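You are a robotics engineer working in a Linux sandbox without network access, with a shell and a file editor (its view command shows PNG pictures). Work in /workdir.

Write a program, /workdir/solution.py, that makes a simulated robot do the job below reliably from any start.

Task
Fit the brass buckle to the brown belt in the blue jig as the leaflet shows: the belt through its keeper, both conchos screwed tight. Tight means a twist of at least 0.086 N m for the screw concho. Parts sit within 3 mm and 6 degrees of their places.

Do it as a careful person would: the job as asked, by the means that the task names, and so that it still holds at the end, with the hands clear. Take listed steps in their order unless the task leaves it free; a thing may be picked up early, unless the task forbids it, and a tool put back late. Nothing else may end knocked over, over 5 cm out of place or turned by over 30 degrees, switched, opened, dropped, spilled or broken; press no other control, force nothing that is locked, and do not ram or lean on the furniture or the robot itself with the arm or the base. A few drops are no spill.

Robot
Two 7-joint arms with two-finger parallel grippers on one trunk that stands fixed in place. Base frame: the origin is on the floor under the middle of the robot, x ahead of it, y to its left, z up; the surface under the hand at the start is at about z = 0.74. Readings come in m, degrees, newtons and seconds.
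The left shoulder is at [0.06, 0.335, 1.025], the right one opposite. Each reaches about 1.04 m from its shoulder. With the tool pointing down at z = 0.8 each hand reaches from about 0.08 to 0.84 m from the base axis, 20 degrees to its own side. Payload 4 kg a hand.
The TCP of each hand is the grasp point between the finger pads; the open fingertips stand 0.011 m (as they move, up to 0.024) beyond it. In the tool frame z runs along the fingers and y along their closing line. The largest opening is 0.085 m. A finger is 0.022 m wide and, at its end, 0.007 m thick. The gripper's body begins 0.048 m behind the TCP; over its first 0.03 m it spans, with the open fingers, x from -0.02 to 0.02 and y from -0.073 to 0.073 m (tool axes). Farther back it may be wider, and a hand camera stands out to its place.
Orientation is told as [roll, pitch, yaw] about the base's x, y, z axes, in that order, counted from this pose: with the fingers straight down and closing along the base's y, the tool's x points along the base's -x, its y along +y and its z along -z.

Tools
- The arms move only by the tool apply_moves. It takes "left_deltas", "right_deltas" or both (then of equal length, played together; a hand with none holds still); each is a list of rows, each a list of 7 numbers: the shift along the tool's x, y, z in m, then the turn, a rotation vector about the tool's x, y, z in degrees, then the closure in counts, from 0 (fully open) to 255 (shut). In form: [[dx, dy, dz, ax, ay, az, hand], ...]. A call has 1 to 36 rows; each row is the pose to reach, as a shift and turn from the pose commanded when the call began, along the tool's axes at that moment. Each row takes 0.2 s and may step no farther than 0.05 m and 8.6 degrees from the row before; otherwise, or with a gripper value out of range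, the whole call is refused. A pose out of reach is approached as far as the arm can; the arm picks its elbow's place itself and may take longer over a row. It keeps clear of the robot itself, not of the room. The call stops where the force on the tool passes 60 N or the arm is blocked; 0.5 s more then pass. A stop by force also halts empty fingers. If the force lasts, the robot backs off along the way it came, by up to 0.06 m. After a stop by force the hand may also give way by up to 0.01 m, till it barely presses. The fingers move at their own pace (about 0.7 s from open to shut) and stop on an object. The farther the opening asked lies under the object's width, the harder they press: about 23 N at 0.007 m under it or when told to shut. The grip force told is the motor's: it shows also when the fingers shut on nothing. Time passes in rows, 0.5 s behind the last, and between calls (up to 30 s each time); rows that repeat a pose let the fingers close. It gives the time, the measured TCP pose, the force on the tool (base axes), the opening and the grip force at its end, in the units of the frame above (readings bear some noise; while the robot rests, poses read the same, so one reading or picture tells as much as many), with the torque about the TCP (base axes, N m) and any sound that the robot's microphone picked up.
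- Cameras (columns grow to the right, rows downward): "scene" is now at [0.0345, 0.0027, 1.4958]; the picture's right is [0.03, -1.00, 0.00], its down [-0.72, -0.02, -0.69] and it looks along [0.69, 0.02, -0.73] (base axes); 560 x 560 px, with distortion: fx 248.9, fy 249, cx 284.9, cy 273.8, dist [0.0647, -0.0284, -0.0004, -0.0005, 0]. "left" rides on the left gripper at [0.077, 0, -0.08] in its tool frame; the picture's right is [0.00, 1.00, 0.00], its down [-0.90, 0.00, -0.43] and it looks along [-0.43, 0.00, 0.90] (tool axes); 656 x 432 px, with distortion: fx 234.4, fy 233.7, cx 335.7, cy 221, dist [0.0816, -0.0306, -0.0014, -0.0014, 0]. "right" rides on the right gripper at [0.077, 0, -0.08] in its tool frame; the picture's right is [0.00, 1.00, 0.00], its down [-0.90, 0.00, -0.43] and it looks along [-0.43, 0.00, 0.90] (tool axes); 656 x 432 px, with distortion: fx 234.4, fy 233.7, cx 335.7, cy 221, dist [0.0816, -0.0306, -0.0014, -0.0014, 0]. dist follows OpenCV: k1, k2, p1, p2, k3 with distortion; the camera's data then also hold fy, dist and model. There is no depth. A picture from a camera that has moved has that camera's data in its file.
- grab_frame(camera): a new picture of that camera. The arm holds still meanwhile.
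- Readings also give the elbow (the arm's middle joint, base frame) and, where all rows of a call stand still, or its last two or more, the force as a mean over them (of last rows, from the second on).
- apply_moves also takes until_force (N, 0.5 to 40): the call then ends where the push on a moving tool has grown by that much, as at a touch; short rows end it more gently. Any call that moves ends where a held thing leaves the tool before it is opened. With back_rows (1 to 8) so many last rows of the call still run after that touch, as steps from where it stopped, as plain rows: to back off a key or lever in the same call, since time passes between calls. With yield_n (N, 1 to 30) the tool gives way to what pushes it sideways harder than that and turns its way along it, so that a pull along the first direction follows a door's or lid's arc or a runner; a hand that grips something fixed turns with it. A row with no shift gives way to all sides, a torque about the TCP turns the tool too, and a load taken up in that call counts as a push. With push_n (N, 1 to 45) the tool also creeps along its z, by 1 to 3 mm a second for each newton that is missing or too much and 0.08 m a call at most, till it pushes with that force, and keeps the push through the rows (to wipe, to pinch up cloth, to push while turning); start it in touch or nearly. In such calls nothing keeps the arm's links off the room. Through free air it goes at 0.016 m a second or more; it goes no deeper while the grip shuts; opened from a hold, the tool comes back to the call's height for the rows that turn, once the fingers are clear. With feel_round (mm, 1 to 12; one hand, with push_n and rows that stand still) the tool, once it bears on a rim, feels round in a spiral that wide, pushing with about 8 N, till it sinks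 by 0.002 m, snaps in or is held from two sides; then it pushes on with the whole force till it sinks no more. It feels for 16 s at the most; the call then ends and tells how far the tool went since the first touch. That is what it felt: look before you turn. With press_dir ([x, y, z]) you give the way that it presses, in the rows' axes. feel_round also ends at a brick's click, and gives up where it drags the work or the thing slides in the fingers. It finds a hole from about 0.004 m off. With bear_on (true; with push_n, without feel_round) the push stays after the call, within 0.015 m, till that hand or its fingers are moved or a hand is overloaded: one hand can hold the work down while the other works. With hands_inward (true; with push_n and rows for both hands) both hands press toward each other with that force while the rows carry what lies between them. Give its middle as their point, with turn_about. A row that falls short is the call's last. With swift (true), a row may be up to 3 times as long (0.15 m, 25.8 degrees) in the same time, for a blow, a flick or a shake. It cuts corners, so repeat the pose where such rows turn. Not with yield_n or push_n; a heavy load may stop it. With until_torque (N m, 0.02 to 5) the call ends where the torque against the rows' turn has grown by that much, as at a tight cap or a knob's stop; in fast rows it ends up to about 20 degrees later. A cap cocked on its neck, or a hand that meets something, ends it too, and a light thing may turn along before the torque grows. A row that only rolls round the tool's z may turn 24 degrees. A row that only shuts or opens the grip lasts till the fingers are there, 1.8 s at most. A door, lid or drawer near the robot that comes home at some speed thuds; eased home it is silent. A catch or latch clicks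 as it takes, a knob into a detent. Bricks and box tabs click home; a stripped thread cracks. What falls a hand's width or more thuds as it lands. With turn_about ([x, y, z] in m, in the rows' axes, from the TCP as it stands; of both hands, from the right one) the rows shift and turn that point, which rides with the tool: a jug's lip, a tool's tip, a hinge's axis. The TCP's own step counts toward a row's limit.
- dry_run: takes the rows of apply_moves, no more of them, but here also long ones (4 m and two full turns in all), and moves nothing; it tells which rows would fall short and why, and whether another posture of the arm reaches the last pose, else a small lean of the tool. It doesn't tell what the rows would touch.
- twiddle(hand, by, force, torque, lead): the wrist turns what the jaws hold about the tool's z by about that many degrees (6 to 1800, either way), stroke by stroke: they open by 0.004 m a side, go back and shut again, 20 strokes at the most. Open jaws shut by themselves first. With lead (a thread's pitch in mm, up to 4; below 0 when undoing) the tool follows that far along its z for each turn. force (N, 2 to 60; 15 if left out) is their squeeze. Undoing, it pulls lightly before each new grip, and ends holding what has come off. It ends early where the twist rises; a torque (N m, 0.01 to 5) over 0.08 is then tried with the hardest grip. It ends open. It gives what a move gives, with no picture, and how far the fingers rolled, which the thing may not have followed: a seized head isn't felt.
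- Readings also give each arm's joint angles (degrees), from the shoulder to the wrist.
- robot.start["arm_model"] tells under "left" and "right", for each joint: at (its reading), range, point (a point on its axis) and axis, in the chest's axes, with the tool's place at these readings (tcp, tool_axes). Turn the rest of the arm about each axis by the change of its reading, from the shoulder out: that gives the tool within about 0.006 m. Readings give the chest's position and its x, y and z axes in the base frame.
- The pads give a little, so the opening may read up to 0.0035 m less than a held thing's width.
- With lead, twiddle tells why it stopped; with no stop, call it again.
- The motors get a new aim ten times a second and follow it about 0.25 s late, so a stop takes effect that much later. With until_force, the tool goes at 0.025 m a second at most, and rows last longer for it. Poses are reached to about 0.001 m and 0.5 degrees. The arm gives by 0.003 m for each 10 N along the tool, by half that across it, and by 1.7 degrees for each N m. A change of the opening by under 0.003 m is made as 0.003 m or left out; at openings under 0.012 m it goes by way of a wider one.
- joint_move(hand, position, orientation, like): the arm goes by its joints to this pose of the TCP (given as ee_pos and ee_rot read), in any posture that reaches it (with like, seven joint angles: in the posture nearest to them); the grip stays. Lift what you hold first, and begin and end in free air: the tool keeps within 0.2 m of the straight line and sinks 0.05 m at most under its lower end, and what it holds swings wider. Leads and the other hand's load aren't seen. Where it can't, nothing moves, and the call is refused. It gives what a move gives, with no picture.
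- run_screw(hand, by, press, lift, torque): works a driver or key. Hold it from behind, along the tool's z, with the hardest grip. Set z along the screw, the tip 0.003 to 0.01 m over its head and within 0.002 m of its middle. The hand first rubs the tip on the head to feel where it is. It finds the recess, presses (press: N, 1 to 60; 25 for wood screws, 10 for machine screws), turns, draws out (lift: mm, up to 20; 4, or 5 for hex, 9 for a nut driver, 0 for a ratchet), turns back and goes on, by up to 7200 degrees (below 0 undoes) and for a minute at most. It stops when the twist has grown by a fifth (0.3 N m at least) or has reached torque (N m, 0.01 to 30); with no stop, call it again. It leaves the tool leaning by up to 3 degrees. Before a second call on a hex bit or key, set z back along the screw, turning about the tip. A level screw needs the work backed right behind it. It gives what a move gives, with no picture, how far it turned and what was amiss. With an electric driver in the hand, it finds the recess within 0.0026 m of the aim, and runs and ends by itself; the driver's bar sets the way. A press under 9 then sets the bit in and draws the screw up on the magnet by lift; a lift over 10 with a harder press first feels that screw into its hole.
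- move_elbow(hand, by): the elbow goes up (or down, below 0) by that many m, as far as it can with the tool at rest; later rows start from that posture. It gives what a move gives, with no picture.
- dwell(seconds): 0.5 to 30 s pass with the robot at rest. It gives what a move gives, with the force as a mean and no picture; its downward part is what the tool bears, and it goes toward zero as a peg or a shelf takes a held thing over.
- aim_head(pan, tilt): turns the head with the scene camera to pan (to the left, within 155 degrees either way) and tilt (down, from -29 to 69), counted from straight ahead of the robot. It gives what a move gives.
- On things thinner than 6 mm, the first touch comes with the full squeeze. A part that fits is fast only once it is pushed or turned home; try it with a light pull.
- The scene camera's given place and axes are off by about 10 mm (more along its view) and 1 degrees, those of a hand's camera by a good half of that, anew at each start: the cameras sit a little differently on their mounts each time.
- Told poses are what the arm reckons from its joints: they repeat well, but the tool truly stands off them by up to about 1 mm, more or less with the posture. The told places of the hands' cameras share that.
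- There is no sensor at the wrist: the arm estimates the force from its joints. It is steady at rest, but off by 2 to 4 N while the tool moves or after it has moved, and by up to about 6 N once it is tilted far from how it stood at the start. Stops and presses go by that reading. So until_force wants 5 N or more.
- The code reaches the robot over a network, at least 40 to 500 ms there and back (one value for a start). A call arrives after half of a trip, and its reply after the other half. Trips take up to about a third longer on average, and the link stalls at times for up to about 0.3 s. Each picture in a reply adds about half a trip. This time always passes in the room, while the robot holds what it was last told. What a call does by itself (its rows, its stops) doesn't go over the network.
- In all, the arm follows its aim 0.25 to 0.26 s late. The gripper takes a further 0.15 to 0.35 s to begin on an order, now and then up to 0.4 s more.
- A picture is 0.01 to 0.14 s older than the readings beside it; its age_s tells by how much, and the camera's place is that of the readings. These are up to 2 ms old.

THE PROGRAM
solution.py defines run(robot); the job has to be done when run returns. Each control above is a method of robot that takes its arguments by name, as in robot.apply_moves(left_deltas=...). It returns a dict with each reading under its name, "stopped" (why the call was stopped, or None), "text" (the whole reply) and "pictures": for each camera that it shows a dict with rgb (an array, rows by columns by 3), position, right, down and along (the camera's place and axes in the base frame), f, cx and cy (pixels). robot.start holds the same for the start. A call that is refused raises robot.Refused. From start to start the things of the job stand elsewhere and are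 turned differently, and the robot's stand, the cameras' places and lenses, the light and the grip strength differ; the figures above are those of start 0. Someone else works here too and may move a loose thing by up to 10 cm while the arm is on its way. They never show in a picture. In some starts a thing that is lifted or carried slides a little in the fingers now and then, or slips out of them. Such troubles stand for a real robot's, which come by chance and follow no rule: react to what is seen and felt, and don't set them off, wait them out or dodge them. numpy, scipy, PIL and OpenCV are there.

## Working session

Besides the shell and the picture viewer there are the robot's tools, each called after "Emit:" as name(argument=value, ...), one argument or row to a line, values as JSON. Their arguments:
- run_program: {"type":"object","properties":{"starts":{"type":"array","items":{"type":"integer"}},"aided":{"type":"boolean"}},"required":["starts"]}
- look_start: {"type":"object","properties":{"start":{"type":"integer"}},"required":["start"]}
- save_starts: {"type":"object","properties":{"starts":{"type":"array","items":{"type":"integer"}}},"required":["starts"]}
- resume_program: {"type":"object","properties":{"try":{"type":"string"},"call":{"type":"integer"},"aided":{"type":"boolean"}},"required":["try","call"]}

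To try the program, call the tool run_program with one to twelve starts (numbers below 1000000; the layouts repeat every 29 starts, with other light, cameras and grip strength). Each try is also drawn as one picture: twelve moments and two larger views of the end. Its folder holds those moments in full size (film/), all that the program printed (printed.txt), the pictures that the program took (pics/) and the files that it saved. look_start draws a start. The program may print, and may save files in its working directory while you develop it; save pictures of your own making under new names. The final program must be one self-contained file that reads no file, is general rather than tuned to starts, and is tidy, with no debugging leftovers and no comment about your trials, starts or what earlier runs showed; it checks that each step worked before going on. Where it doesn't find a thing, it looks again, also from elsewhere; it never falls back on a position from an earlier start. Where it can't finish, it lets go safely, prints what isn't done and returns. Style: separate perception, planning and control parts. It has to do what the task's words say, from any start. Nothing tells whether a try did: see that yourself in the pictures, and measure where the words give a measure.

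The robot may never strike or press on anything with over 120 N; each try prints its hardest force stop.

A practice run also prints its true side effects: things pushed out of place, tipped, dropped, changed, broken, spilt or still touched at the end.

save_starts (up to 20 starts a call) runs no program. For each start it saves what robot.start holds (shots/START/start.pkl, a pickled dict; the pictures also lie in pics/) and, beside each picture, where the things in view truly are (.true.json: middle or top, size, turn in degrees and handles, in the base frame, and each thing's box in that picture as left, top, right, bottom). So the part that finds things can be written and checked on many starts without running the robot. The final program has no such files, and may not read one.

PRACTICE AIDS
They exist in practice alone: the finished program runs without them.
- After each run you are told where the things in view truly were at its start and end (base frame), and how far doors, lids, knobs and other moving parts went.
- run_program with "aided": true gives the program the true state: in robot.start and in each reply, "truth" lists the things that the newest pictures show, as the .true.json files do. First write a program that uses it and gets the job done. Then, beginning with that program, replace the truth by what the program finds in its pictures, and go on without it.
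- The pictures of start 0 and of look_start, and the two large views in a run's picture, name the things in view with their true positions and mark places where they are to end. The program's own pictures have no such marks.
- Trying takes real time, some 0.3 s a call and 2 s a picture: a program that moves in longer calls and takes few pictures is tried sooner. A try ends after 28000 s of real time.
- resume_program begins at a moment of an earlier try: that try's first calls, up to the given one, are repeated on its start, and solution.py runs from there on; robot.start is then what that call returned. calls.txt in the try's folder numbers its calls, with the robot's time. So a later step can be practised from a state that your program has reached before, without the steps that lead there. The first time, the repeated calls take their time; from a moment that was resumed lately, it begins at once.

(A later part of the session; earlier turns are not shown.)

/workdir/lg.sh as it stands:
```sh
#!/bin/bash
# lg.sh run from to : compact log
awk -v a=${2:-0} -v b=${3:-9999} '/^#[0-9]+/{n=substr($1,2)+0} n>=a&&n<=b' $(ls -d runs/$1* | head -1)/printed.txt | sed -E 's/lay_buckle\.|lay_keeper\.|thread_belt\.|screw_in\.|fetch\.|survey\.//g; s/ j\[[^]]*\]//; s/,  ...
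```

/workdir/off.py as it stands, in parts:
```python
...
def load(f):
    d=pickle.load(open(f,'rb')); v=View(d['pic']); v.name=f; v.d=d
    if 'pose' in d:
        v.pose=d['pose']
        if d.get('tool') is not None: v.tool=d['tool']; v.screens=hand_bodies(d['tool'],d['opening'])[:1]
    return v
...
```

View /workdir/v/m.png

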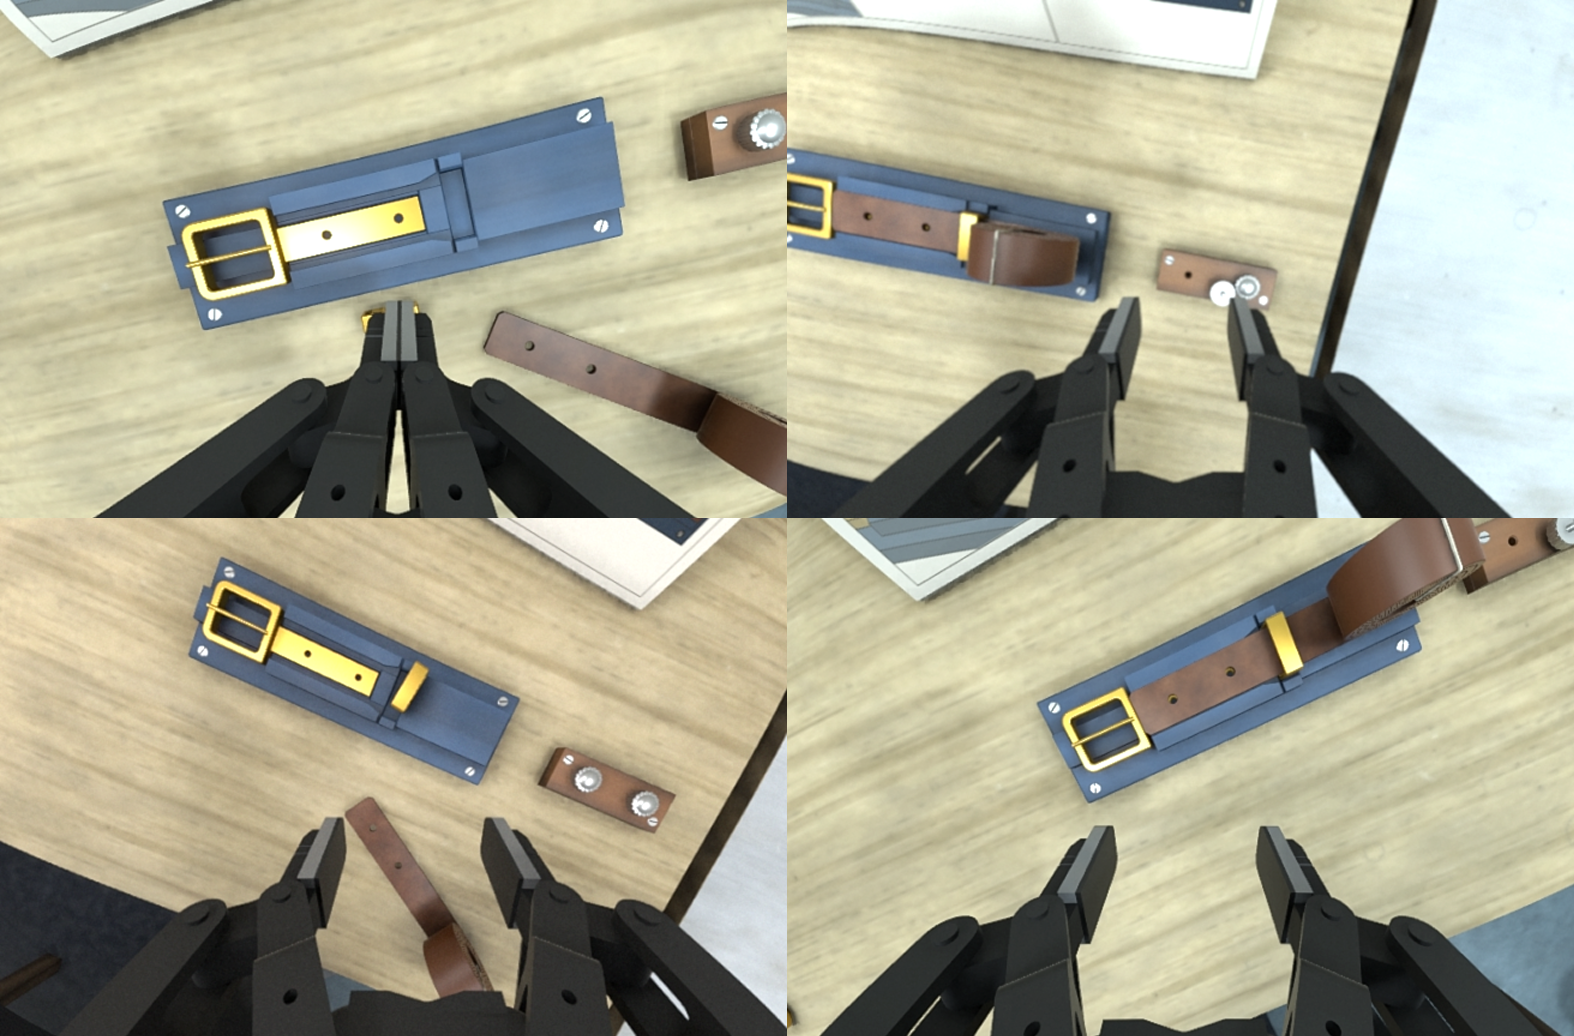

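```bash
cd /workdir && python3 - <<'E'
import pickle
d=pickle.load(open('runs/020_start3/v149.pkl','rb'))
for t in d['truth']:
    if t['name'] in('screw concho','belt keeper'): print(t)
E
W=150 ./lg.sh 020_start1 56 84 | grep -v -E "^#.*move" ; W=150 ./lg.sh 020_start2 62 111 | grep -v -E "^#.*(move|travel)|jig m"
```

```text
{'name': 'belt keeper', 'centre': [0.705, -0.038, 0.769], 'size': [0.012, 0.039, 0.015], 'yaw': -90.0, 'tilt': 0, 'foot_top_z': [0.761, 0.776]}
{'name': 'screw concho', 'centre': [0.696, -0.246, 0.765], 'size': [0.022, 0.022, 0.018], 'yaw': 142.0, 'tilt': 180, 'foot_top_z': [0.756, 0.774]}
{'name': 'screw concho', 'centre': [0.705, -0.267, 0.758], 'size': [0.022, 0.022, 0.018], 'yaw': -90.0, 'tilt': 0, 'foot_top_z': [0.749, 0.767]}
#56 145s l pick.take.feel [572.4,374.8,772.6] [0.0,12.0,-58.2] F[0.3,-0.5,1.1] o56.3/0
     short 0.3
     held keeper m0.94 [570.7,375.0,756.8] h121.9 t0.6 d[0.2,0.9,0.5] | true [0.572,0.377] z0.758 h122.0 t0
#60 157s l carry.travel [651.3,53.3,817.5] [0.2,11.4,89.3] F[-0.8,1.0,-0.6] o38.9/30
#61 158s l carry.travel [652.3,53.9,817.2] [0.2,11.4,89.4] F[-1.2,1.6,-0.1] o38.9/31
     held keeper m0.96 [652.6,52.4,783.7] h-90.9 t1.2 d[0.4,0.8,-0.6] | true [0.653,0.052] z0.784 h-90.0 t1
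     fit  jig m0.86 c0.89 [656.2,99.3,740.7] h-90.6 t0.1 moved 2.0/0.1
     held keeper m0.95 [656.3,51.1,770.4] h-90.8 t0.1 d[0.5,0.7,-0.5] | true [0.656,0.051] z0.771 h-90.0 t1
     fit  jig m0.80 c0.91 [656.3,99.2,740.3] h-90.6 t0.1 moved 0.3/0.0
#66 165s l touch_down.feel [654.5,54.3,797.2] [0.1,12.6,89.7] F[-0.4,0.5,1.4] o38.9/31 stopped in row 12 (left hand): force
     short -0.4
     held keeper m0.97 [655.6,51.7,767.7] h-90.7 t0.3 d[-0.0,0.8,-0.3] | true [0.655,0.052] z0.768 h-90.0 t1
     fit  jig m0.79 c0.90 [656.4,99.2,740.1] h-90.6 t0.1 moved 0.2/0.0
     held keeper m0.96 [655.6,61.5,767.5] h-90.8 t0.4 d[0.2,0.4,-0.6] | true [0.656,0.062] z0.768 h-90.0 t1
     fit  jig m0.81 c0.90 [656.0,99.5,740.4] h-90.5 t0.1 moved 0.5/0.0
#72 172s l sink.touch_down.feel [655.3,62.8,797.0] [0.1,13.1,90.2] F[-0.3,0.9,1.9] o38.9/31 stopped in row 9 (left hand): force
#73 173s l sink.touch_down.feel [655.3,63.3,796.6] [0.1,13.0,90.2] F[-0.2,1.9,1.7] o38.9/31 stopped in row 6 (left hand): force
     short 2.3
#75 177s l sink.touch_down.feel [655.3,62.4,797.2] [0.1,13.1,90.2] F[-0.7,1.0,1.0] o38.9/31 stopped in row 10 (left hand): force
#76 179s l sink.touch_down.feel [655.2,62.6,797.2] [0.1,13.1,90.2] F[-0.8,1.1,1.1] o38.9/30 stopped in row 6 (left hand): force
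     short 2.9
#78 182s l sink.touch_down.feel [655.4,61.9,797.5] [0.2,13.0,89.7] F[-1.4,-0.2,0.4] o38.9/30 stopped in row 9 (left hand): force
#79 184s l sink.touch_down.feel [655.3,61.8,797.1] [0.2,13.1,89.7] F[-1.7,0.0,0.7] o38.9/30 stopped in row 6 (left hand): force
     short 2.6
#81 188s l sink.touch_down.feel [655.3,64.7,794.2] [0.0,13.1,90.0] F[0.0,-0.6,0.7] o38.9/30 stopped in row 11 (left hand): force
     short -0.0
     fit  jig m0.89 c0.88 [656.3,99.4,740.6] h-90.6 t0.1 moved 0.4/0.1
     fit  keeper m0.82 c0.92 [656.8,60.6,761.5] h-90.2 t0.1 moved 1.7/0.2 | true [0.656,0.062] z0.761 h-89.0 t0
=== STEP after call 84; missing: 3
     held keeper m0.47 [750.9,159.3,757.3] h45.6 t0.8 d[0.3,0.6,-0.7] | true [0.751,0.158] z0.758 h45.0 t0
     held keeper m0.84 [705.3,-148.3,784.3] h-89.7 t2.8 d[1.4,0.2,2.1] | true [0.705,-0.148] z0.785 h-90.0 t1
     held keeper m0.88 [704.5,-146.6,769.5] h-89.9 t1.5 d[-0.6,-0.2,1.4] | true [0.705,-0.146] z0.77 h-90.0 t2
#70 180s l touch_down.feel [704.8,-141.2,795.2] [-0.1,40.5,90.0] F[-0.4,1.0,2.4] o38.5/44 stopped in row 12 (left hand): force
     short -0.4
     held keeper m0.98 [704.7,-146.7,767.9] h-89.7 t0.1 d[-0.0,0.0,-0.0] | true [0.705,-0.146] z0.768 h-90.0 t3
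     held keeper m0.66 [705.6,-137.5,767.8] h-89.9 t0.2 d[0.1,0.0,0.2] | true [0.705,-0.137] z0.768 h-90.0 t3
#76 189s l sink.touch_down.feel [705.3,-132.8,792.4] [0.1,40.8,90.7] F[-1.3,0.1,7.3] o38.5/43
     short 0.1
     fit  keeper m0.67 c0.89 [704.3,-136.0,760.6] h-89.4 t0.0 moved 2.4/0.1 | true [0.704,-0.138] z0.761 h-90.0 t0
!!! TROUBLE at 80: the keeper does not lie right in the jig
the keeper does not lie right in the jig
=== STEP after call 80; missing: 4
     fit  buckle m0.87 c0.94 [705.4,-49.6,759.8] h-90.5 t0.0 moved 0.3/0.1 | true [0.705,-0.048] z0.76 h-90.0 t0
=== STEP after call 85; missing: 4
     search keeper 0.78 [709.2,-138.9,740.0] h89.3 t0.0;
     FAIL keeper m0.00 c0.00 [709.2,-138.9,740.0] h89.3 t0.0 moved 0.0/0.0 | true [0.704,-0.138] z0.761 h-90.0 t0
     search keeper 0.86 [704.0,-139.9,762.0] h90.6 t0.0;
     fit  keeper m0.91 c0.91 [704.3,-141.5,760.4] h89.6 t7.8 moved 2.3/7.8 | true [0.704,-0.138] z0.761 h-90.0 t0
     plan keeper ('right',12,0,0.31,None)
     fit  keeper m0.94 c0.96 [704.6,-140.4,759.2] h90.5 t3.5 moved 1.7/4.5 | true [0.704,-0.138] z0.761 h-90.0 t0
#92 223s r pick.take.feel [703.9,-140.5,790.5] [0.5,8.7,-89.6] F[0.3,0.8,0.5] o57.2/0
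     short -1.0
     held keeper m0.95 [704.6,-140.0,777.5] h89.8 t3.5 d[0.3,-0.1,-0.0] | true [0.705,-0.138] z0.779 h-89.0 t0
     held keeper m0.93 [706.4,-149.0,782.2] h-89.8 t0.6 d[0.5,0.7,0.3] | true [0.705,-0.15] z0.784 h91.0 t3
     held keeper m0.97 [705.7,-147.6,769.6] h-90.5 t0.4 d[0.2,0.7,0.5] | true [0.704,-0.149] z0.772 h90.0 t3
#101 242s r touch_down.feel [704.0,-145.2,794.4] [-0.1,11.8,90.0] F[-0.3,1.2,3.1] o38.5/43
     short -2.6
     held keeper m0.96 [705.5,-148.5,768.2] h-90.5 t0.4 d[0.5,0.5,-0.0] | true [0.704,-0.149] z0.768 h90.0 t3
     held keeper m0.94 [705.0,-138.6,767.6] h-90.4 t0.2 d[0.7,0.5,-0.2] | true [0.704,-0.139] z0.768 h90.0 t3
#108 252s r sink.touch_down.feel [704.0,-135.4,791.6] [-0.1,11.4,89.9] F[0.6,-0.6,1.3] o38.5/44 stopped in row 14 (right hand): force
     short 0.5
     fit  keeper m0.94 c0.89 [704.7,-138.9,761.4] h-90.2 t0.1 moved 1.8/0.4 | true [0.704,-0.138] z0.761 h90.0 t0
=== STEP after call 111; missing: 3
```

```bash
cd /workdir && ls && wc -l src/* && cat src/a_geom.py src/b_models.py src/c_view.py
```

```text
body.py
cal0.py
cam.py
crop.py
dbg.py
exp.py
fithold.py
fitjig.py
fitparts.py
jig.pkl
jig2.pkl
jig3.pkl
lay.py
lg.sh
lib0.py
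lib1.py
m0.npy
mk.py
mkx.sh
mont.py
off.py
old
ov.py
pics
refine.py
runs
shots
sm.sh
solution.py
src
start0
t.py
t2.pkl
t2.py
t3.py
t4.py
t5.py
t6.py
t7.py
t8.py
t9.py
up.py
v
  180 src/a_geom.py
   90 src/b_models.py
  180 src/c_view.py
  140 src/d_find.py
   92 src/e_recognise.py
  272 src/f_plan.py
  131 src/g_arm.py
  486 src/h_job.py
 1571 total
"""Fits the brass buckle to the brown belt in the blue jig.

The order is the leaflet's: buckle into the jig, keeper into its slot, belt
through the keeper, then both conchos.  Lengths are in m and angles in degrees
unless noted; a pose is a 4 x 4 matrix.
"""
from dataclasses import dataclass
from functools import cached_property, lru_cache, partial
from itertools import product

import cv2
import numpy as np
from numpy.linalg import inv as inverse
from scipy import ndimage
from scipy.optimize import least_squares
from scipy.spatial.transform import Rotation

MM = 0.001


# ============================================================== geometry

def pose(position=(0, 0, 0), rotation=np.eye(3)):
    matrix = np.eye(4)
    matrix[:3, :3] = rotation
    matrix[:3, 3] = position
    return matrix


def shift(x=0.0, y=0.0, z=0.0):
    return pose((x, y, z))


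def turn(axis, degrees):
    return pose(rotation=Rotation.from_euler(axis, degrees, degrees=True).as_matrix())


def apply(matrix, points):
    return np.asarray(points, float) @ matrix[:3, :3].T + matrix[:3, 3]


def from_twist(twist):
    """The pose for a shift (m) followed by a rotation vector (rad)."""
    return pose(twist[:3], Rotation.from_rotvec(twist[3:]).as_matrix())


def to_twist(matrix):
    return np.r_[matrix[:3, 3], Rotation.from_matrix(matrix[:3, :3]).as_rotvec()]


def unit(vectors):
    return vectors / (np.linalg.norm(vectors, axis=-1, keepdims=True) + 1e-12)


def wrap(degrees):
    return (degrees + 180.0) % 360.0 - 180.0


def heading(matrix):
    """The direction of a pose's x axis, seen from above."""
    return np.degrees(np.arctan2(matrix[1, 0], matrix[0, 0]))


def tilt(matrix):
    return np.degrees(np.arccos(np.clip(matrix[2, 2], -1.0, 1.0)))


def offset(first, second):
    """How far two poses are apart, as a distance and an angle."""
    twist = to_twist(inverse(first) @ second)
    return np.linalg.norm(twist[:3]), np.degrees(np.linalg.norm(twist[3:]))


def grid(xs, ys):
    return np.stack(np.meshgrid(xs, ys), -1)


class Prism:
    """A convex outline drawn out along an axis; all given in mm."""

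    def __init__(self, outline, low, high, axis="z", stuff=None):
        outline = np.asarray(outline, float)
        count = len(outline)
        order = {"x": [2, 0, 1], "y": [0, 2, 1], "z": [0, 1, 2]}[axis]
        rings = [np.c_[outline, np.full(count, end)][:, order] for end in (low, high)]
        self.stuff = stuff
        self.corners = np.vstack(rings) * MM
        here, ahead = np.arange(count), (np.arange(count) + 1) % count
        along = np.array([0.0, 0.0, 1.0])[order]
        sides = np.cross(self.corners[ahead] - self.corners[here], along)
        normals = unit(np.vstack([sides, along, along]))
        anchors = self.corners[np.r_[here, 0, count]]
        inward = ((anchors - self.corners.mean(0)) * normals).sum(1) < 0
        normals[inward] *= -1
        self.normals, self.offsets = normals, (normals * anchors).sum(1)
        ends = np.full(count, count)
        # Each edge: its two corners, then its two faces.
        self.edges = np.vstack([np.c_[here, ahead, here, ends],
                                np.c_[here + count, ahead + count, here, ends + 1],
                                np.c_[ahead, ahead + count, here, ahead]])

    def cast(self, origin, rays):
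        """Distance along each ray to the solid (inf for a miss) and the face that it meets."""
        slope = rays @ self.normals.T
        slope[np.abs(slope) < 1e-9] = 1e-9
        reach = (self.offsets - self.normals @ origin) / slope
        entries = np.where(slope < 0, reach, -np.inf)
        near, far = entries.max(1), np.where(slope > 0, reach, np.inf).min(1)
        return np.where((near <= far) & (near > 0), near, np.inf), entries.argmax(1)


def box(xs, ys, zs, stuff=None):
    outline = [(xs[0], ys[0]), (xs[1], ys[0]), (xs[1], ys[1]), (xs[0], ys[1])]
    return Prism(outline, zs[0], zs[1], stuff=stuff)


def circle(radius, centre=(0, 0), sides=24):
    angles = np.arange(sides) * 2 * np.pi / sides
    return np.c_[np.cos(angles), np.sin(angles)] * radius + centre


class Shape:
    """A rigid thing made of prisms, with points along their edges; creases tells if inner edges can be trusted."""

    def __init__(self, stuff, prisms, spacing=1.5 * MM, creases=True):
        self.stuff, self.prisms, self.creases = stuff, prisms, creases
        for prism in prisms:
            prism.stuff = stuff if prism.stuff is None else prism.stuff
        self.corners = np.vstack([prism.corners for prism in prisms])
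        self.middle = (self.corners.min(0) + self.corners.max(0)) / 2
        self.radius = np.linalg.norm(self.corners - self.middle, axis=1).max()
        points, tangents, faces = [], [], []
        for prism in prisms:
            for first, second, face_a, face_b in prism.edges:
                start, span = prism.corners[first], prism.corners[second] - prism.corners[first]
                count = max(1, int(np.linalg.norm(span) / spacing))
                for share in (np.arange(count) + 0.5) / count:
                    points.append(start + share * span)
                    tangents.append(span)
                    faces.append(prism.normals[[face_a, face_b]])
        self.points, self.tangents, self.faces = np.array(points), unit(np.array(tangents)), np.array(faces)


@dataclass
class Body:
    """A shape at a pose."""
    shape: Shape
    pose: np.ndarray

    @property
    def middle(self):
        return apply(self.pose, self.shape.middle)

    @property
    def corners(self):
        return apply(self.pose, self.shape.corners)

    @property
    def points(self):
        return apply(self.pose, self.shape.points)


def cast(bodies, origin, rays):
    """For unit rays from one origin: the distance, normal, material and body of what they meet."""
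    depth, normals = np.full(len(rays), np.inf), np.zeros((len(rays), 3))
    stuff, owner = np.full(len(rays), WOOD), np.full(len(rays), -1)
    for index, body in enumerate(bodies):
        start, local = apply(inverse(body.pose), origin), rays @ body.pose[:3, :3]
        towards = body.shape.middle - start
        near = np.flatnonzero(towards @ towards - (local @ towards) ** 2 < body.shape.radius ** 2)
        for prism in body.shape.prisms if len(near) else ():
            distance, face = prism.cast(start, local[near])
            closer = distance < depth[near]
            hit = near[closer]
            depth[hit], stuff[hit], owner[hit] = distance[closer], prism.stuff, index
            normals[hit] = prism.normals[face[closer]] @ body.pose[:3, :3].T
    return depth, normals, stuff, owner


WOOD, BLUE, BRASS, LEATHER, STEEL, DARK, UNKNOWN = range(7)


# ============================================================== the things and their sizes

def jig_shape():
    """Origin on the table under the base's middle; x runs from the end stop towards the belt's coil."""
    prisms = [box((-135, 135), (-41.7, 41.7), (0, 13)),
              box((-131.3, 17.6), (-12.8, 12.8), (13, 19.6)),
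              Prism([(-131.3, 19.6), (-120, 19.6), (-120, 23.4), (-122, 24.6), (-131.3, 24.6)], -12.8, 12.8, "y"),
              box((17.6, 31), (-11.6, 11.6), (13, 23.4)),
              box((31, 45.6), (-20.5, 20.5), (13, 19.6)),
              box((45.6, 130.2), (-23.8, 23.8), (13, 23.9))]
    for side in (1, -1):
        ledge = np.array([(10.7, 13), (27.8, 13), (27.8, 23.9), (11.6, 23.9), (10.7, 21.7)])
        rail = np.array([(-67.3, 16.8), (-67.3, 27.8), (29.4, 27.8), (29.4, 20.2), (18.1, 16.8)])
        slot_end = np.array([(20.5, 13), (27.8, 13), (27.8, 25.9), (21.3, 25.9), (20.5, 24.5)])
        prisms += [Prism(ledge * (side, 1), -67.3, 31, "x"), Prism(rail * (1, side), 23.9, 26.6),
                   Prism(slot_end * (side, 1), 32, 45, "x")]
        prisms += [Prism(circle(4, (x, side * 33.1), 12), 13, 13.3, stuff=STEEL) for x in (-125, 123)]
    return Shape(BLUE, prisms, spacing=2 * MM)


def holder_shape():
    screws = [Prism(circle(4, (side * 45, -side * 11), 12), 15.6, 16, stuff=STEEL) for side in (1, -1)]
    return Shape(LEATHER, [box((-52, 52), (-19, 19), (0, 15.6)), *screws])


def buckle_shape():
    """Origin on the underside; x runs from the frame towards the tang's end."""
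    prisms = [box((-18.7, 67.7), (-9.9, 9.9), (0, 3.6)), box((-24.1, -18.7), (-22.5, 22.5), (0, 8.1)),
              Prism([(-68, -17.9), (-68, 17.9), (-62.9, 22.5), (-62.9, -22.5)], 0, 8.1),
              box((-62.9, -24.1), (17.2, 22.5), (0, 8.1)), box((-62.9, -24.1), (-22.5, -17.2), (0, 8.1)),
              box((-68, -21), (-1, 1), (8.1, 11.2))]
    prisms += [Prism(circle(2.8, (x, 0), 10), -0.05, 3.65, stuff=DARK) for x in TANG_HOLES]
    return Shape(BRASS, prisms, spacing=1 * MM)


def keeper_shape():
    """Origin on the underside; the belt goes through along x."""
    bars = [box((-6, 6), (-19.1, 19.1), heights) for heights in ((0, 2), (12.2, 14.2))]
    ends = [box((-6, 6), sides, (2, 12.2)) for sides in ((17.1, 19.1), (-19.1, -17.1))]
    return Shape(BRASS, bars + ends, spacing=0.7 * MM, creases=False)


def belt_shape():
    """Origin on the underside; x runs from the tip towards the coil."""
    strap = [(-99.5, -13), (-99.5, 13), (-96.5, 16), (67, 16), (67, -16), (-96.5, -16)]
    holes = [Prism(circle(3.5, (x, 0), 10), -0.05, 3.85, stuff=UNKNOWN) for x in BELT_HOLES]
    return Shape(LEATHER, [Prism(strap, 0, 3.8), Prism(circle(32, (67, 34), 36), -16, 16, "y"), *holes])


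def concho_shape():
    """Origin under the head.  The head's side mirrors what lies round it, so only its top is drawn."""
    return Shape(STEEL, [Prism(circle(10.6), 7.2, 7.5), Prism(circle(2.5, sides=8), -7, 7.2, stuff=UNKNOWN)],
                 spacing=1 * MM)


def tip_length(opening):
    """How far the fingertips stand beyond the TCP: they swing forward as they shut."""
    return np.sqrt((57.1 * MM) ** 2 - (opening / 2 - 5.5 * MM) ** 2) - 32.5 * MM


@lru_cache(maxsize=None)
def hand_shape(opening_mm):
    """The gripper in the tool's frame: palm, wrist, camera, and each finger with its two links."""
    def link(start, end, half):
        span = unit(np.subtract(end, start)) * half
        across = span[::-1] * (1, -1)
        return np.array([start - span + across, start - span - across, end + span - across, end + span + across])

    face, tip = opening_mm / 2, tip_length(opening_mm * MM) / MM
    swing = np.radians(41.1) - np.arcsin((face - 4.9) / 57.1)
    knuckle = np.array([30.6 + 31.7 * np.cos(swing - 0.12), -83.5 + 31.7 * np.sin(swing - 0.12)])
    pieces = [(np.array([(face, tip), (face + 7.5, tip), (face + 7.5, tip - 38), (face, tip - 38)]), 11),
              (np.array([(face + 7, tip - 9), (face + 11, tip - 12), (face + 20, tip - 40), (face + 30, tip - 47),
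                         (face + 28, tip - 57), (face + 2, tip - 48)]), 11),
              (link((12.7, -77), (face + 7.8, tip - 45), 6.5), 19.5),
              (link(knuckle, (face + 25.3, tip - 51), 7), 14)]
    prisms = [Prism(outline * (side, 1), -half, half, "x") for outline, half in pieces for side in (1, -1)]
    prisms += [Prism([(-16, -66), (16, -66), (38, -90), (38, -140), (-38, -140), (-38, -90)], -42, 42, "y"),
               Prism(circle(55, sides=12), -300, -140)]
    return Shape(UNKNOWN, prisms, spacing=5 * MM)


TANG_HOLES = (9.8, 53.8)        # mm along the buckle
BELT_HOLES = (-71.8, -27.8)     # mm along the belt
BELT_TIP = (-99.5 * MM, 0, 0)
JIG, HOLDER, CONCHO = jig_shape(), holder_shape(), concho_shape()
BUCKLE, KEEPER, BELT = buckle_shape(), keeper_shape(), belt_shape()
CAMERA = Shape(UNKNOWN, [box((40, 105), (-25, 25), (-115, -68))], spacing=8 * MM)


# ============================================================== perception: pictures and edges

TABLE = 0.74
WOOD_TINT = np.array([0.08, 0.22, 5.05])


class View:
    """One picture, its lens, the camera's pose and the robot's own parts that stand in the way."""

    def __init__(self, picture):
        self.rgb = picture["rgb"].astype(np.float32)
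        self.focal = np.array([picture["f"], picture.get("fy", picture["f"])])
        self.centre = np.array([picture["cx"], picture["cy"]])
        self.lens = np.array(picture.get("dist", np.zeros(5)), float)
        left, _, right = np.linalg.svd(np.c_[picture["right"], picture["down"], picture["along"]])
        self.told = pose(picture["position"], left @ right)
        self.pose = self.told
        self.screens = []
        radii = np.linspace(0.0, 1.65, 166)
        growth = 1 + 3 * self.lens[0] * radii ** 2 + 5 * self.lens[1] * radii ** 4 + 7 * self.lens[4] * radii ** 6
        self.widest = radii[np.cumprod(growth > 0.55) > 0].max()

    def _bend(self, flat):
        k1, k2, p1, p2, k3 = self.lens
        x, y = flat[..., 0], flat[..., 1]
        square = x * x + y * y
        gain = 1 + square * (k1 + square * (k2 + square * k3))
        return np.stack([x * gain + 2 * p1 * x * y + p2 * (square + 2 * x * x),
                         y * gain + p1 * (square + 2 * y * y) + 2 * p2 * x * y], -1)

    def project(self, points, margin=2):
        """Pixels of points in the base frame, and which of them lie in the picture."""
        local = apply(inverse(self.pose), points)
        flat = local[..., :2] / np.maximum(local[..., 2:], 1e-3)
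        inside = np.linalg.norm(flat, axis=-1) < self.widest
        pixels = self._bend(np.where(inside[..., None], flat, 0.0)) * self.focal + self.centre
        size = np.array(self.rgb.shape[1::-1]) - 1
        return pixels, inside & (pixels >= margin).all(-1) & (pixels <= size - margin).all(-1)

    def local_rays(self, pixels):
        bent = (np.asarray(pixels, float) - self.centre) / self.focal
        flat = bent.copy()
        for _ in range(10):
            flat = np.clip(flat + bent - self._bend(flat), -2.0, 2.0)
        return unit(np.concatenate([flat, np.ones_like(flat[..., :1])], -1))

    def rays(self, pixels):
        return self.local_rays(pixels) @ self.pose[:3, :3].T

    def cast(self, bodies, pixels):
        return cast(bodies, self.pose[:3, 3], self.rays(pixels))

    def at_height(self, pixels, height):
        rays, origin = self.rays(pixels), self.pose[:3, 3]
        return origin + rays * (height - origin[2]) / np.minimum(rays[..., 2:], -1e-3)

    def sample(self, pixels, image=None):
        """Values at a two-dimensional array of pixels."""
        pixels = pixels.astype(np.float32)
        return cv2.remap(self.rgb if image is None else image, pixels[..., 0], pixels[..., 1],
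                         cv2.INTER_LINEAR, borderMode=cv2.BORDER_REPLICATE)

    def covered(self, bodies):
        """The pixels that these bodies take up, with a little to spare."""
        rows, columns = self.rgb.shape[:2]
        pixels = grid(np.arange(1, columns, 3), np.arange(1, rows, 3))
        hit = (self.cast(bodies, pixels.reshape(-1, 2))[3] >= 0).reshape(pixels.shape[:2])
        mask = cv2.resize(hit.astype(np.uint8), (columns, rows), interpolation=cv2.INTER_NEAREST)
        return cv2.dilate(mask, np.ones((5, 5), np.uint8)) > 0

    @cached_property
    def tints(self):
        """How much redder, yellower and brighter each pixel is than the table's wood (as logarithms)."""
        logs = np.log(cv2.GaussianBlur(self.rgb, (0, 0), 0.7) + 8)
        tints = np.dstack([logs[..., 0] - logs[..., 1], logs[..., 1] - logs[..., 2], logs[..., 1]])
        spots = grid(np.arange(0.42, 0.85, 0.008), np.arange(-0.45, 0.55, 0.008)).reshape(-1, 2)
        pixels, inside = self.project(np.c_[spots, np.full(len(spots), TABLE)])
        seen = tints[tuple(pixels[inside].astype(int).T[::-1])]
        woody = seen[(np.abs(seen - WOOD_TINT) < (0.13, 0.16, 0.6)).all(1)]
        return (tints - (np.median(woody, axis=0) if len(woody) > 50 else WOOD_TINT)).astype(np.float32)

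    def share(self, stuff):
        """How much each pixel looks like a material, from 0 to 1."""
        red, yellow, bright = np.moveaxis(self.tints, 2, 0)
        tests = {BRASS: lambda: [(yellow - 1.2 * red, 0.08, 0.24), (yellow, -0.04, 0.08)],
                 LEATHER: lambda: [(red - 0.6 * yellow, 0.06, 0.15), (red, 0.0, 0.07)],
                 BLUE: lambda: [(-yellow, 0.25, 0.35), (-red, 0.08, 0.17)],
                 STEEL: lambda: [(-yellow, 0.04, 0.12), (bright, -0.6, -0.35), (-np.abs(red + 0.06), -0.14, -0.08)],
                 WOOD: lambda: [(-np.abs(yellow), -0.17, -0.1), (-np.abs(red), -0.11, -0.06)]}[stuff]()
        return np.min([np.clip((value - low) / (high - low), 0, 1) for value, low, high in tests], axis=0)


@dataclass
class Edges:
    """Edge points of a shape, each with the plane through the camera in which it was seen.

    outward is 1 or -1 for the side of that plane that lies off the shape, and 0 for an inner edge."""
    index: np.ndarray
    planes: np.ndarray
    outward: np.ndarray
    weights: np.ndarray
    expected: int

    def errors(self, local_points):
        """How far, in pixels, these points in the camera's frame lie off their planes."""
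        return (self.planes * unit(local_points)).sum(1)


COLOURS = np.array([(150, 138, 105), (45, 66, 100), (140, 108, 36), (80, 50, 42),
                    (170, 172, 175), (32, 33, 34), (128, 128, 128)], float)


def clear_edges(view, body, others, margin=2.2):
    """The edge points of a body that are in plain sight and have no second edge within a margin of pixels.

    Gives their indices, pixels, directions across the edge, outward sides and the materials on both sides."""
    shape, origin = body.shape, view.pose[:3, 3]
    points = body.points
    facing = np.einsum("nfk,nk->nf", shape.faces, (origin - points) @ body.pose[:3, :3]) > 0
    sharp = (shape.faces[:, 0] * shape.faces[:, 1]).sum(1) < 0.8
    pixels, inside = view.project(points, margin=6)
    index = np.flatnonzero(inside & facing.any(1) & (sharp | ~facing.all(1)))
    bodies = [body, *others]
    distance = np.linalg.norm(points[index] - origin, axis=1)
    index = index[cast(bodies, origin, unit(points[index] - origin))[0] > distance - 0.3 * MM]
    pixels = pixels[index]
    along = view.project(points[index] + 0.1 * MM * shape.tangents[index] @ body.pose[:3, :3].T)[0] - pixels
    across = unit(along)[:, ::-1] * (1, -1)
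    probes = pixels + np.array([-margin, -0.3, 0.3, margin])[:, None, None] * across
    depth, normals, stuff, owner = view.cast(bodies, probes.reshape(-1, 2))
    own = (owner == 0).astype(int).reshape(4, -1)
    depth, normals, stuff = np.minimum(depth, 9).reshape(4, -1), normals.reshape(4, -1, 3), stuff.reshape(4, -1)

    def alike(a, b, step):
        smooth = (np.linalg.norm(normals[a] - normals[b], axis=1) < 0.55) & (np.abs(depth[a] - depth[b]) < step)
        return (stuff[a] == stuff[b]) & (smooth | (own[a] + own[b] == 2) & (not shape.creases))

    good = alike(0, 1, 5 * MM) & alike(2, 3, 5 * MM) & ~alike(1, 2, 2.5 * MM) & (stuff != UNKNOWN).all(0)
    return index[good], pixels[good], across[good], (own[1] - own[2])[good], stuff[1:3, good].T


def find_edges(view, body, others, reach, creases=True, margin=2.2):
    """Looks for each of a body's edge points within a reach of pixels."""
    edges = clear_edges(view, body, others, margin)
    if not creases:
        edges = [array[edges[-1][:, 0] != edges[-1][:, 1]] for array in edges]
    index, pixels, across, outward, stuff = edges
    if not len(index):
        return Edges(index, np.zeros((0, 3)), outward, np.zeros(0), 0)
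    mixed = stuff[:, 0] != stuff[:, 1]
    step = 0.25
    offsets = np.arange(-reach - 3, reach + 3 + step, step)
    along = across[:, ::-1] * (1, -1)
    line = pixels[:, None] + offsets[None, :, None] * across[:, None]
    profile = np.mean([view.sample(line + side * along[:, None]) for side in (-1, 0, 1)], axis=0)
    slope = ndimage.gaussian_filter1d(profile, 0.6 / step, axis=1, order=1, mode="nearest") / step
    size = np.linalg.norm(slope, axis=2)

    # Between two materials the change of colour has to go the expected way.
    logs = np.log(profile + 12)
    change = ndimage.gaussian_filter1d(logs, 1.0 / step, axis=1, order=1, mode="nearest") / step
    wanted = np.log(COLOURS[stuff[:, 1]] + 12) - np.log(COLOURS[stuff[:, 0]] + 12)
    shade = np.where((stuff == DARK).any(1), 0.0, 0.85)[:, None]
    wanted = unit(wanted - shade * wanted.mean(1, keepdims=True))
    change = change - shade[:, None] * change.mean(2, keepdims=True)
    score = np.where(mixed[:, None], np.einsum("nsk,nk->ns", change, wanted) / 0.02, size / 3.0)

    peak = (size[:, 1:-1] >= size[:, :-2]) & (size[:, 1:-1] > size[:, 2:]) & (np.abs(offsets[1:-1]) <= reach)
    ranking = np.where(peak, score[:, 1:-1] * np.exp(-0.5 * (offsets[1:-1] / reach) ** 2), 0.0)
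    best, rows = ranking.argmax(1) + 1, np.arange(len(index))
    before, top, after = (size[rows, best + side] for side in (-1, 0, 1))
    offset = offsets[best] + step * 0.5 * (before - after) / np.minimum(before - 2 * top + after, -1e-6)
    found = (ranking.max(1) > 0) & (score[rows, best] > 1.0)
    spot = pixels + np.where(found, offset, 0.0)[:, None] * across
    planes = unit(np.cross(view.local_rays(spot - 0.5 * along), view.local_rays(spot + 0.5 * along)))
    planes /= (planes * view.local_rays(spot + across)).sum(1, keepdims=True)
    weights = np.clip(top / 12.0, 0.2, 1.0) * np.where(mixed, 1.0, 0.6)
    return Edges(index[found], planes[found], outward[found], weights[found], len(index))
```

```bash
cd /workdir && cat src/d_find.py src/e_recognise.py
```

```text
# ============================================================== perception: finding things

def stencil(view, body, zoom):
    """A body's outline as a kernel that scores 1 where just that outline is filled, and its corner's pixel."""
    points = body.corners
    pixels, inside = view.project(points, margin=-150)
    if not inside.all():
        return None, None
    distance = np.linalg.norm(points[0] - view.pose[:3, 3])
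    rim = int(np.ceil(zoom * max(2.5, 4 * MM * view.focal[0] / distance)))
    corner = pixels.min(0) - (rim + 1) / zoom
    pixels = (pixels - corner) * zoom
    mask = np.zeros(np.ceil(pixels.max(0)).astype(int)[::-1] + rim + 2, np.uint8)
    ends = np.cumsum([len(prism.corners) for prism in body.shape.prisms])
    for outline in np.split(np.round(pixels * 16).astype(np.int32), ends[:-1]):
        cv2.fillConvexPoly(mask, cv2.convexHull(outline), 1, shift=4)
    ring = (cv2.distanceTransform(1 - mask, cv2.DIST_L2, 3) <= rim) & (mask == 0)
    return (mask / mask.sum() - ring / ring.sum()).astype(np.float32), corner


def slide(view, evidence, body, leeway):
    """Moves a body level, by up to a leeway, to where its outline covers the evidence best: score and pose."""
    middle = body.middle
    scale = view.focal[0] / np.linalg.norm(middle - view.pose[:3, 3])
    zoom = 55 / (body.shape.radius * scale)
    kernel, corner = stencil(view, body, zoom)
    if kernel is None:
        return -1.0, body.pose
    spare = int(np.ceil(leeway * scale * zoom))
    window = np.c_[np.eye(2) / zoom, corner - spare / zoom]
    patch = cv2.warpAffine(evidence, window, tuple(np.add(kernel.shape[::-1], 2 * spare).tolist()),
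                           flags=cv2.INTER_LINEAR | cv2.WARP_INVERSE_MAP, borderValue=0.5)
    _, score, _, spot = cv2.minMaxLoc(cv2.matchTemplate(patch, kernel, cv2.TM_CCORR))
    pixel = view.project(middle, margin=-150)[0] + (np.array(spot) - spare) / zoom
    return score, pose(view.at_height(pixel, middle[2]) - middle) @ body.pose


def search(view, shape, rests, period, area, known=()):
    """Where a shape may lie, best first, as (score, pose).

    rests are its possible poses on the z axis, period is the turn after which it looks the same, area is a
    test on places, and the known bodies are not taken for it."""
    hidden = view.covered([*view.screens, *known])
    evidence = np.where(hidden, 0.5, view.share(shape.stuff)).astype(np.float32)
    count, _, stats, centres = cv2.connectedComponentsWithStats((evidence > 0.6).astype(np.uint8))
    found = []
    for index, rest in product(range(1, count), rests):
        middle = apply(rest, shape.middle)
        spot = view.at_height(centres[index], middle[2])
        pixel = np.linalg.norm(spot - view.pose[:3, 3]) / view.focal[0]
        extent = stats[index, 2:4].max() * pixel
        if not (area(spot) and 0.45 * shape.radius < extent < 0.6 and stats[index, 4] >= 5):
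            continue

        def turned(about, angle, start):
            return Body(shape, pose(about) @ turn("z", angle) @ pose(-about) @ start)

        start = pose(spot - middle) @ rest
        leeway = min(max(0.5 * shape.radius, 0.5 * extent), 0.1)
        trials = [slide(view, evidence, turned(spot, angle, start), leeway) for angle in range(0, period, 12)]
        best = max(trials, key=lambda trial: trial[0])
        for step in (4.0, 1.3) if best[0] > 0.25 else ():
            about = apply(best[1], shape.middle)
            best = max((slide(view, evidence, turned(about, side * step, best[1]), 0.15 * shape.radius)
                        for side in range(-2, 3)), key=lambda trial: trial[0])
        found.append(best)
    return sorted(found, key=lambda trial: -trial[0])


@dataclass
class Fit:
    """A pose drawn onto a picture's edges; match is the share of the expected edges that were found on it."""
    pose: np.ndarray
    covariance: np.ndarray
    match: float


def fit(view, body, others, spread, frame=None, slack=3 * MM):
    """Draws a body onto its edges in a picture.

    spread tells how far it may be off, as shifts (mm) and turns (degrees) in a frame, by default the base's
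    axes at the body's middle; slack is how far from the outline the edges are first looked for."""
    frame = pose(body.middle) if frame is None else frame
    # The last unknown is by how many pixels blur and glare make the outline swell.
    prior = np.r_[np.array(spread[:3]) * MM, np.radians(spread[3:]), 0.3] ** -2.0
    widest = max(slack * view.focal[0] / np.linalg.norm(body.middle - view.pose[:3, 3]), 2.0)
    state, local = np.zeros(7), inverse(frame) @ body.pose
    for reach in np.r_[widest, np.geomspace(widest, 1.5, 3 + int(widest / 2)), 1.5]:
        moved = frame @ from_twist(state[:6])
        edges = find_edges(view, Body(body.shape, moved @ local), [*view.screens, *others], reach, reach <= 3)
        to_camera = inverse(view.pose) @ moved
        points = apply(local, body.shape.points[edges.index])
        seen = apply(to_camera, points)
        errors = edges.errors(seen) + state[6] * edges.outward
        slopes = edges.planes / np.linalg.norm(seen, axis=1, keepdims=True) @ to_camera[:3, :3]
        slopes = np.c_[slopes, np.cross(points, slopes), edges.outward]
        # Neighbouring edge points err alike, so a picture counts as a few dozen readings at most.
        trust = edges.weights / (1 + (errors / (0.3 * reach)) ** 2) / 0.3 ** 2 / max(1.0, len(errors) / 40)
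        weight = np.diag(prior) + slopes.T @ (slopes * trust[:, None])
        state = state - np.linalg.solve(weight, prior * state + slopes.T @ (trust * errors))
    match = (np.abs(errors) < 0.9).sum() / max(edges.expected, 15)
    return Fit(frame @ from_twist(state[:6]) @ local, np.linalg.inv(weight)[:6, :6], match)


def filling(view, body, others):
    """The share of a body's visible outline that has its material's colour; 0 if hardly any is in sight."""
    pixels, inside = view.project(body.points)
    if inside.sum() < 10:
        return 0.0
    low, high = pixels[inside].min(0), pixels[inside].max(0)
    pixels = grid(*np.linspace(low, high, 70).T).reshape(-1, 2)
    _, _, stuff, owner = view.cast([body, *view.screens, *others], pixels)
    own = pixels[(owner == 0) & (stuff == body.shape.stuff)]
    return float(view.sample(own[None], view.share(body.shape.stuff)).mean()) if len(own) > 30 else 0.0


def solve_mount(sightings, jig, doubt):
    """How a camera really sits on its mount and where the jig stands, from the jig as seen in several views.

    sightings are (view, fit in the jig's frame); doubt is how far the given jig may be off sideways.
    Also gives the middling error of the sightings, in their own standard deviations."""
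    wobble = np.diag(np.r_[[0.45 * MM] * 3, np.radians([0.1] * 3)] ** 2)
    items = [(view.told, inverse(view.pose) @ seen.pose,
              np.linalg.inv(np.linalg.cholesky(seen.covariance + wobble))) for view, seen in sightings]
    spread = np.r_[[8 * MM] * 3, np.radians([1.0] * 3), doubt, doubt, 0.7 * MM, doubt / 0.2]
    level = shift(*jig[:2, 3], TABLE) @ turn("z", heading(jig))

    def poses(values):
        values = values * spread
        return from_twist(values[:6]), level @ from_twist(np.r_[values[6:9], 0, 0, values[9]])

    def errors(values):
        mount, place = poses(values)
        return np.concatenate([values] + [whiten @ to_twist(inverse(place) @ told @ mount @ seen)
                                          for told, seen, whiten in items])

    result = least_squares(errors, np.zeros(10), loss="soft_l1", f_scale=1.5)
    return (*poses(result.x), np.median(np.abs(result.fun[10:])))


# ============================================================== perception: telling what is where

FLAT = (4, 4, 0.7, 0.2, 0.2, 6)             # spreads for fit: a thing that lies level at a known height,
LOOSE = (4, 4, 3, 4, 4, 6)                  # one that may rest on something,
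NESTED = (2, 2, 0.4, 0.2, 0.2, 2)           # one that lies in its nest,
PINCHED = (1, 0.3, 0.5, 0.3, 0.8, 0.5)      # one between the pads (tool axes),
SLID = (4, 0.3, 3, 0.3, 5, 0.7)             # the same once it has slid there,
STEADY = (1.5, 1.5, 1.2, 0.25, 0.25, 0.3)   # a fixture that has been measured before,
UNMEASURED = (8, 8, 12, 1.2, 1.2, 3)        # and the jig through a camera whose mount is not known yet


def on_table(spot):
    return 0.35 < spot[0] < 0.95 and abs(spot[1]) < 0.75


def near(middle, radius):
    """A test for the places on the table that lie within a radius."""
    return lambda spot: on_table(spot) and np.linalg.norm(spot[:2] - middle[:2]) < radius


def confirmed(view, body, others, spread, frame=None, slack=3 * MM, least=0.55):
    """The fit of a body that is expected at its pose, or None if edges and colour do not bear it out."""
    found = fit(view, body, others, spread, frame, slack)
    if found.match < 0.75:
        again = fit(view, Body(body.shape, found.pose), others, spread, frame, slack)
        found = max(found, again, key=lambda trial: trial.match)
    return found if found.match >= least and filling(view, Body(body.shape, found.pose), others) > 0.4 else None


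def settled(seen):
    """A pose that is close to lying flat on the table, made to do so."""
    flat = abs(seen[2, 3] - TABLE) < 3 * MM and tilt(seen) < 2
    return shift(*seen[:2, 3], TABLE) @ turn("z", heading(seen)) if flat else seen


def find_jig(view, area):
    """The fit of the jig wherever it stands in a hand camera's picture, or None."""
    for score, guess in search(view, JIG, [shift(z=TABLE)], 180, area)[:1]:
        fits = [confirmed(view, Body(JIG, way), [], UNMEASURED, way, 8 * MM)
                for way in (guess, guess @ turn("z", 180)) if score > 0.45]
        return max(filter(None, fits), key=lambda found: found.match, default=None)
    return None


def find_loose(view, shape, period, area, known):
    """The pose of a loose thing in a hand camera's picture, on the table or on the jig, or None."""
    alike = [body for body in known if body.shape is not JIG]
    for height, spread in ((0.0, FLAT), (22 * MM, LOOSE)):
        for score, guess in search(view, shape, [shift(z=TABLE + height)], period, area, alike)[:3]:
            found = confirmed(view, Body(shape, guess), known, spread) if score > 0.4 else None
            if found:
                return settled(found.pose)
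    return None


def find_held(view, shape, tool, in_hand, others):
    """The pose of a thing between the fingers, also if it has slid or swung there, or None.

    A small thing's swing does not show in its outline, so only its slide is looked for."""
    pads, expected = tool @ shift(z=15 * MM), tool @ in_hand
    found = fit(view, Body(shape, expected), others, PINCHED, pads)
    if found.match < 0.7:
        if shape.radius > 30 * MM:
            moves, spread, slack = [turn("y", swing) for swing in (0, 7, -7, 15, -15)], SLID, 6 * MM
        else:
            moves, spread, slack = [shift(x * MM) for x in (2.5, -2.5, 5, -5, 8, -8)], PINCHED, 2 * MM
        fits = [fit(view, Body(shape, pads @ move @ inverse(pads) @ expected), others, spread, pads, slack)
                for move in moves]
        near_pads = [trial for trial in fits if offset(pads, trial.pose @ inverse(expected) @ pads)[0] < 12 * MM]
        best = max(near_pads, key=lambda trial: trial.match, default=found)
        found = best if best.match > found.match + 0.15 else found
    return found.pose if found.match > (0.2 if shape is CONCHO else 0.4) else None


class Clutter:
    """Where a picture shows neither bare table nor a known body."""
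    CORNER, STEP = np.array([0.25, -0.8]), 4 * MM

    def __init__(self, view, known):
        spots = self.CORNER + self.STEP * grid(np.arange(200), np.arange(400))
        pixels, inside = view.project(np.dstack([spots, np.full(spots.shape[:2], TABLE)]))
        taken = ndimage.binary_opening(~inside | (view.sample(pixels, view.share(WOOD)) < 0.5), np.ones((2, 2)))
        explained = view.sample(pixels, view.covered(known).astype(np.float32)) > 0.5
        taken &= ~ndimage.binary_dilation(explained, iterations=5)
        self.distances = ndimage.distance_transform_edt(~taken) * self.STEP

    def room(self, points):
        """The least distance, seen from above, between these points and any clutter."""
        cells = (points[:, :2] - self.CORNER) / self.STEP
        return ndimage.map_coordinates(self.distances, cells.T[::-1], order=0, mode="nearest").min(initial=1.0)
```

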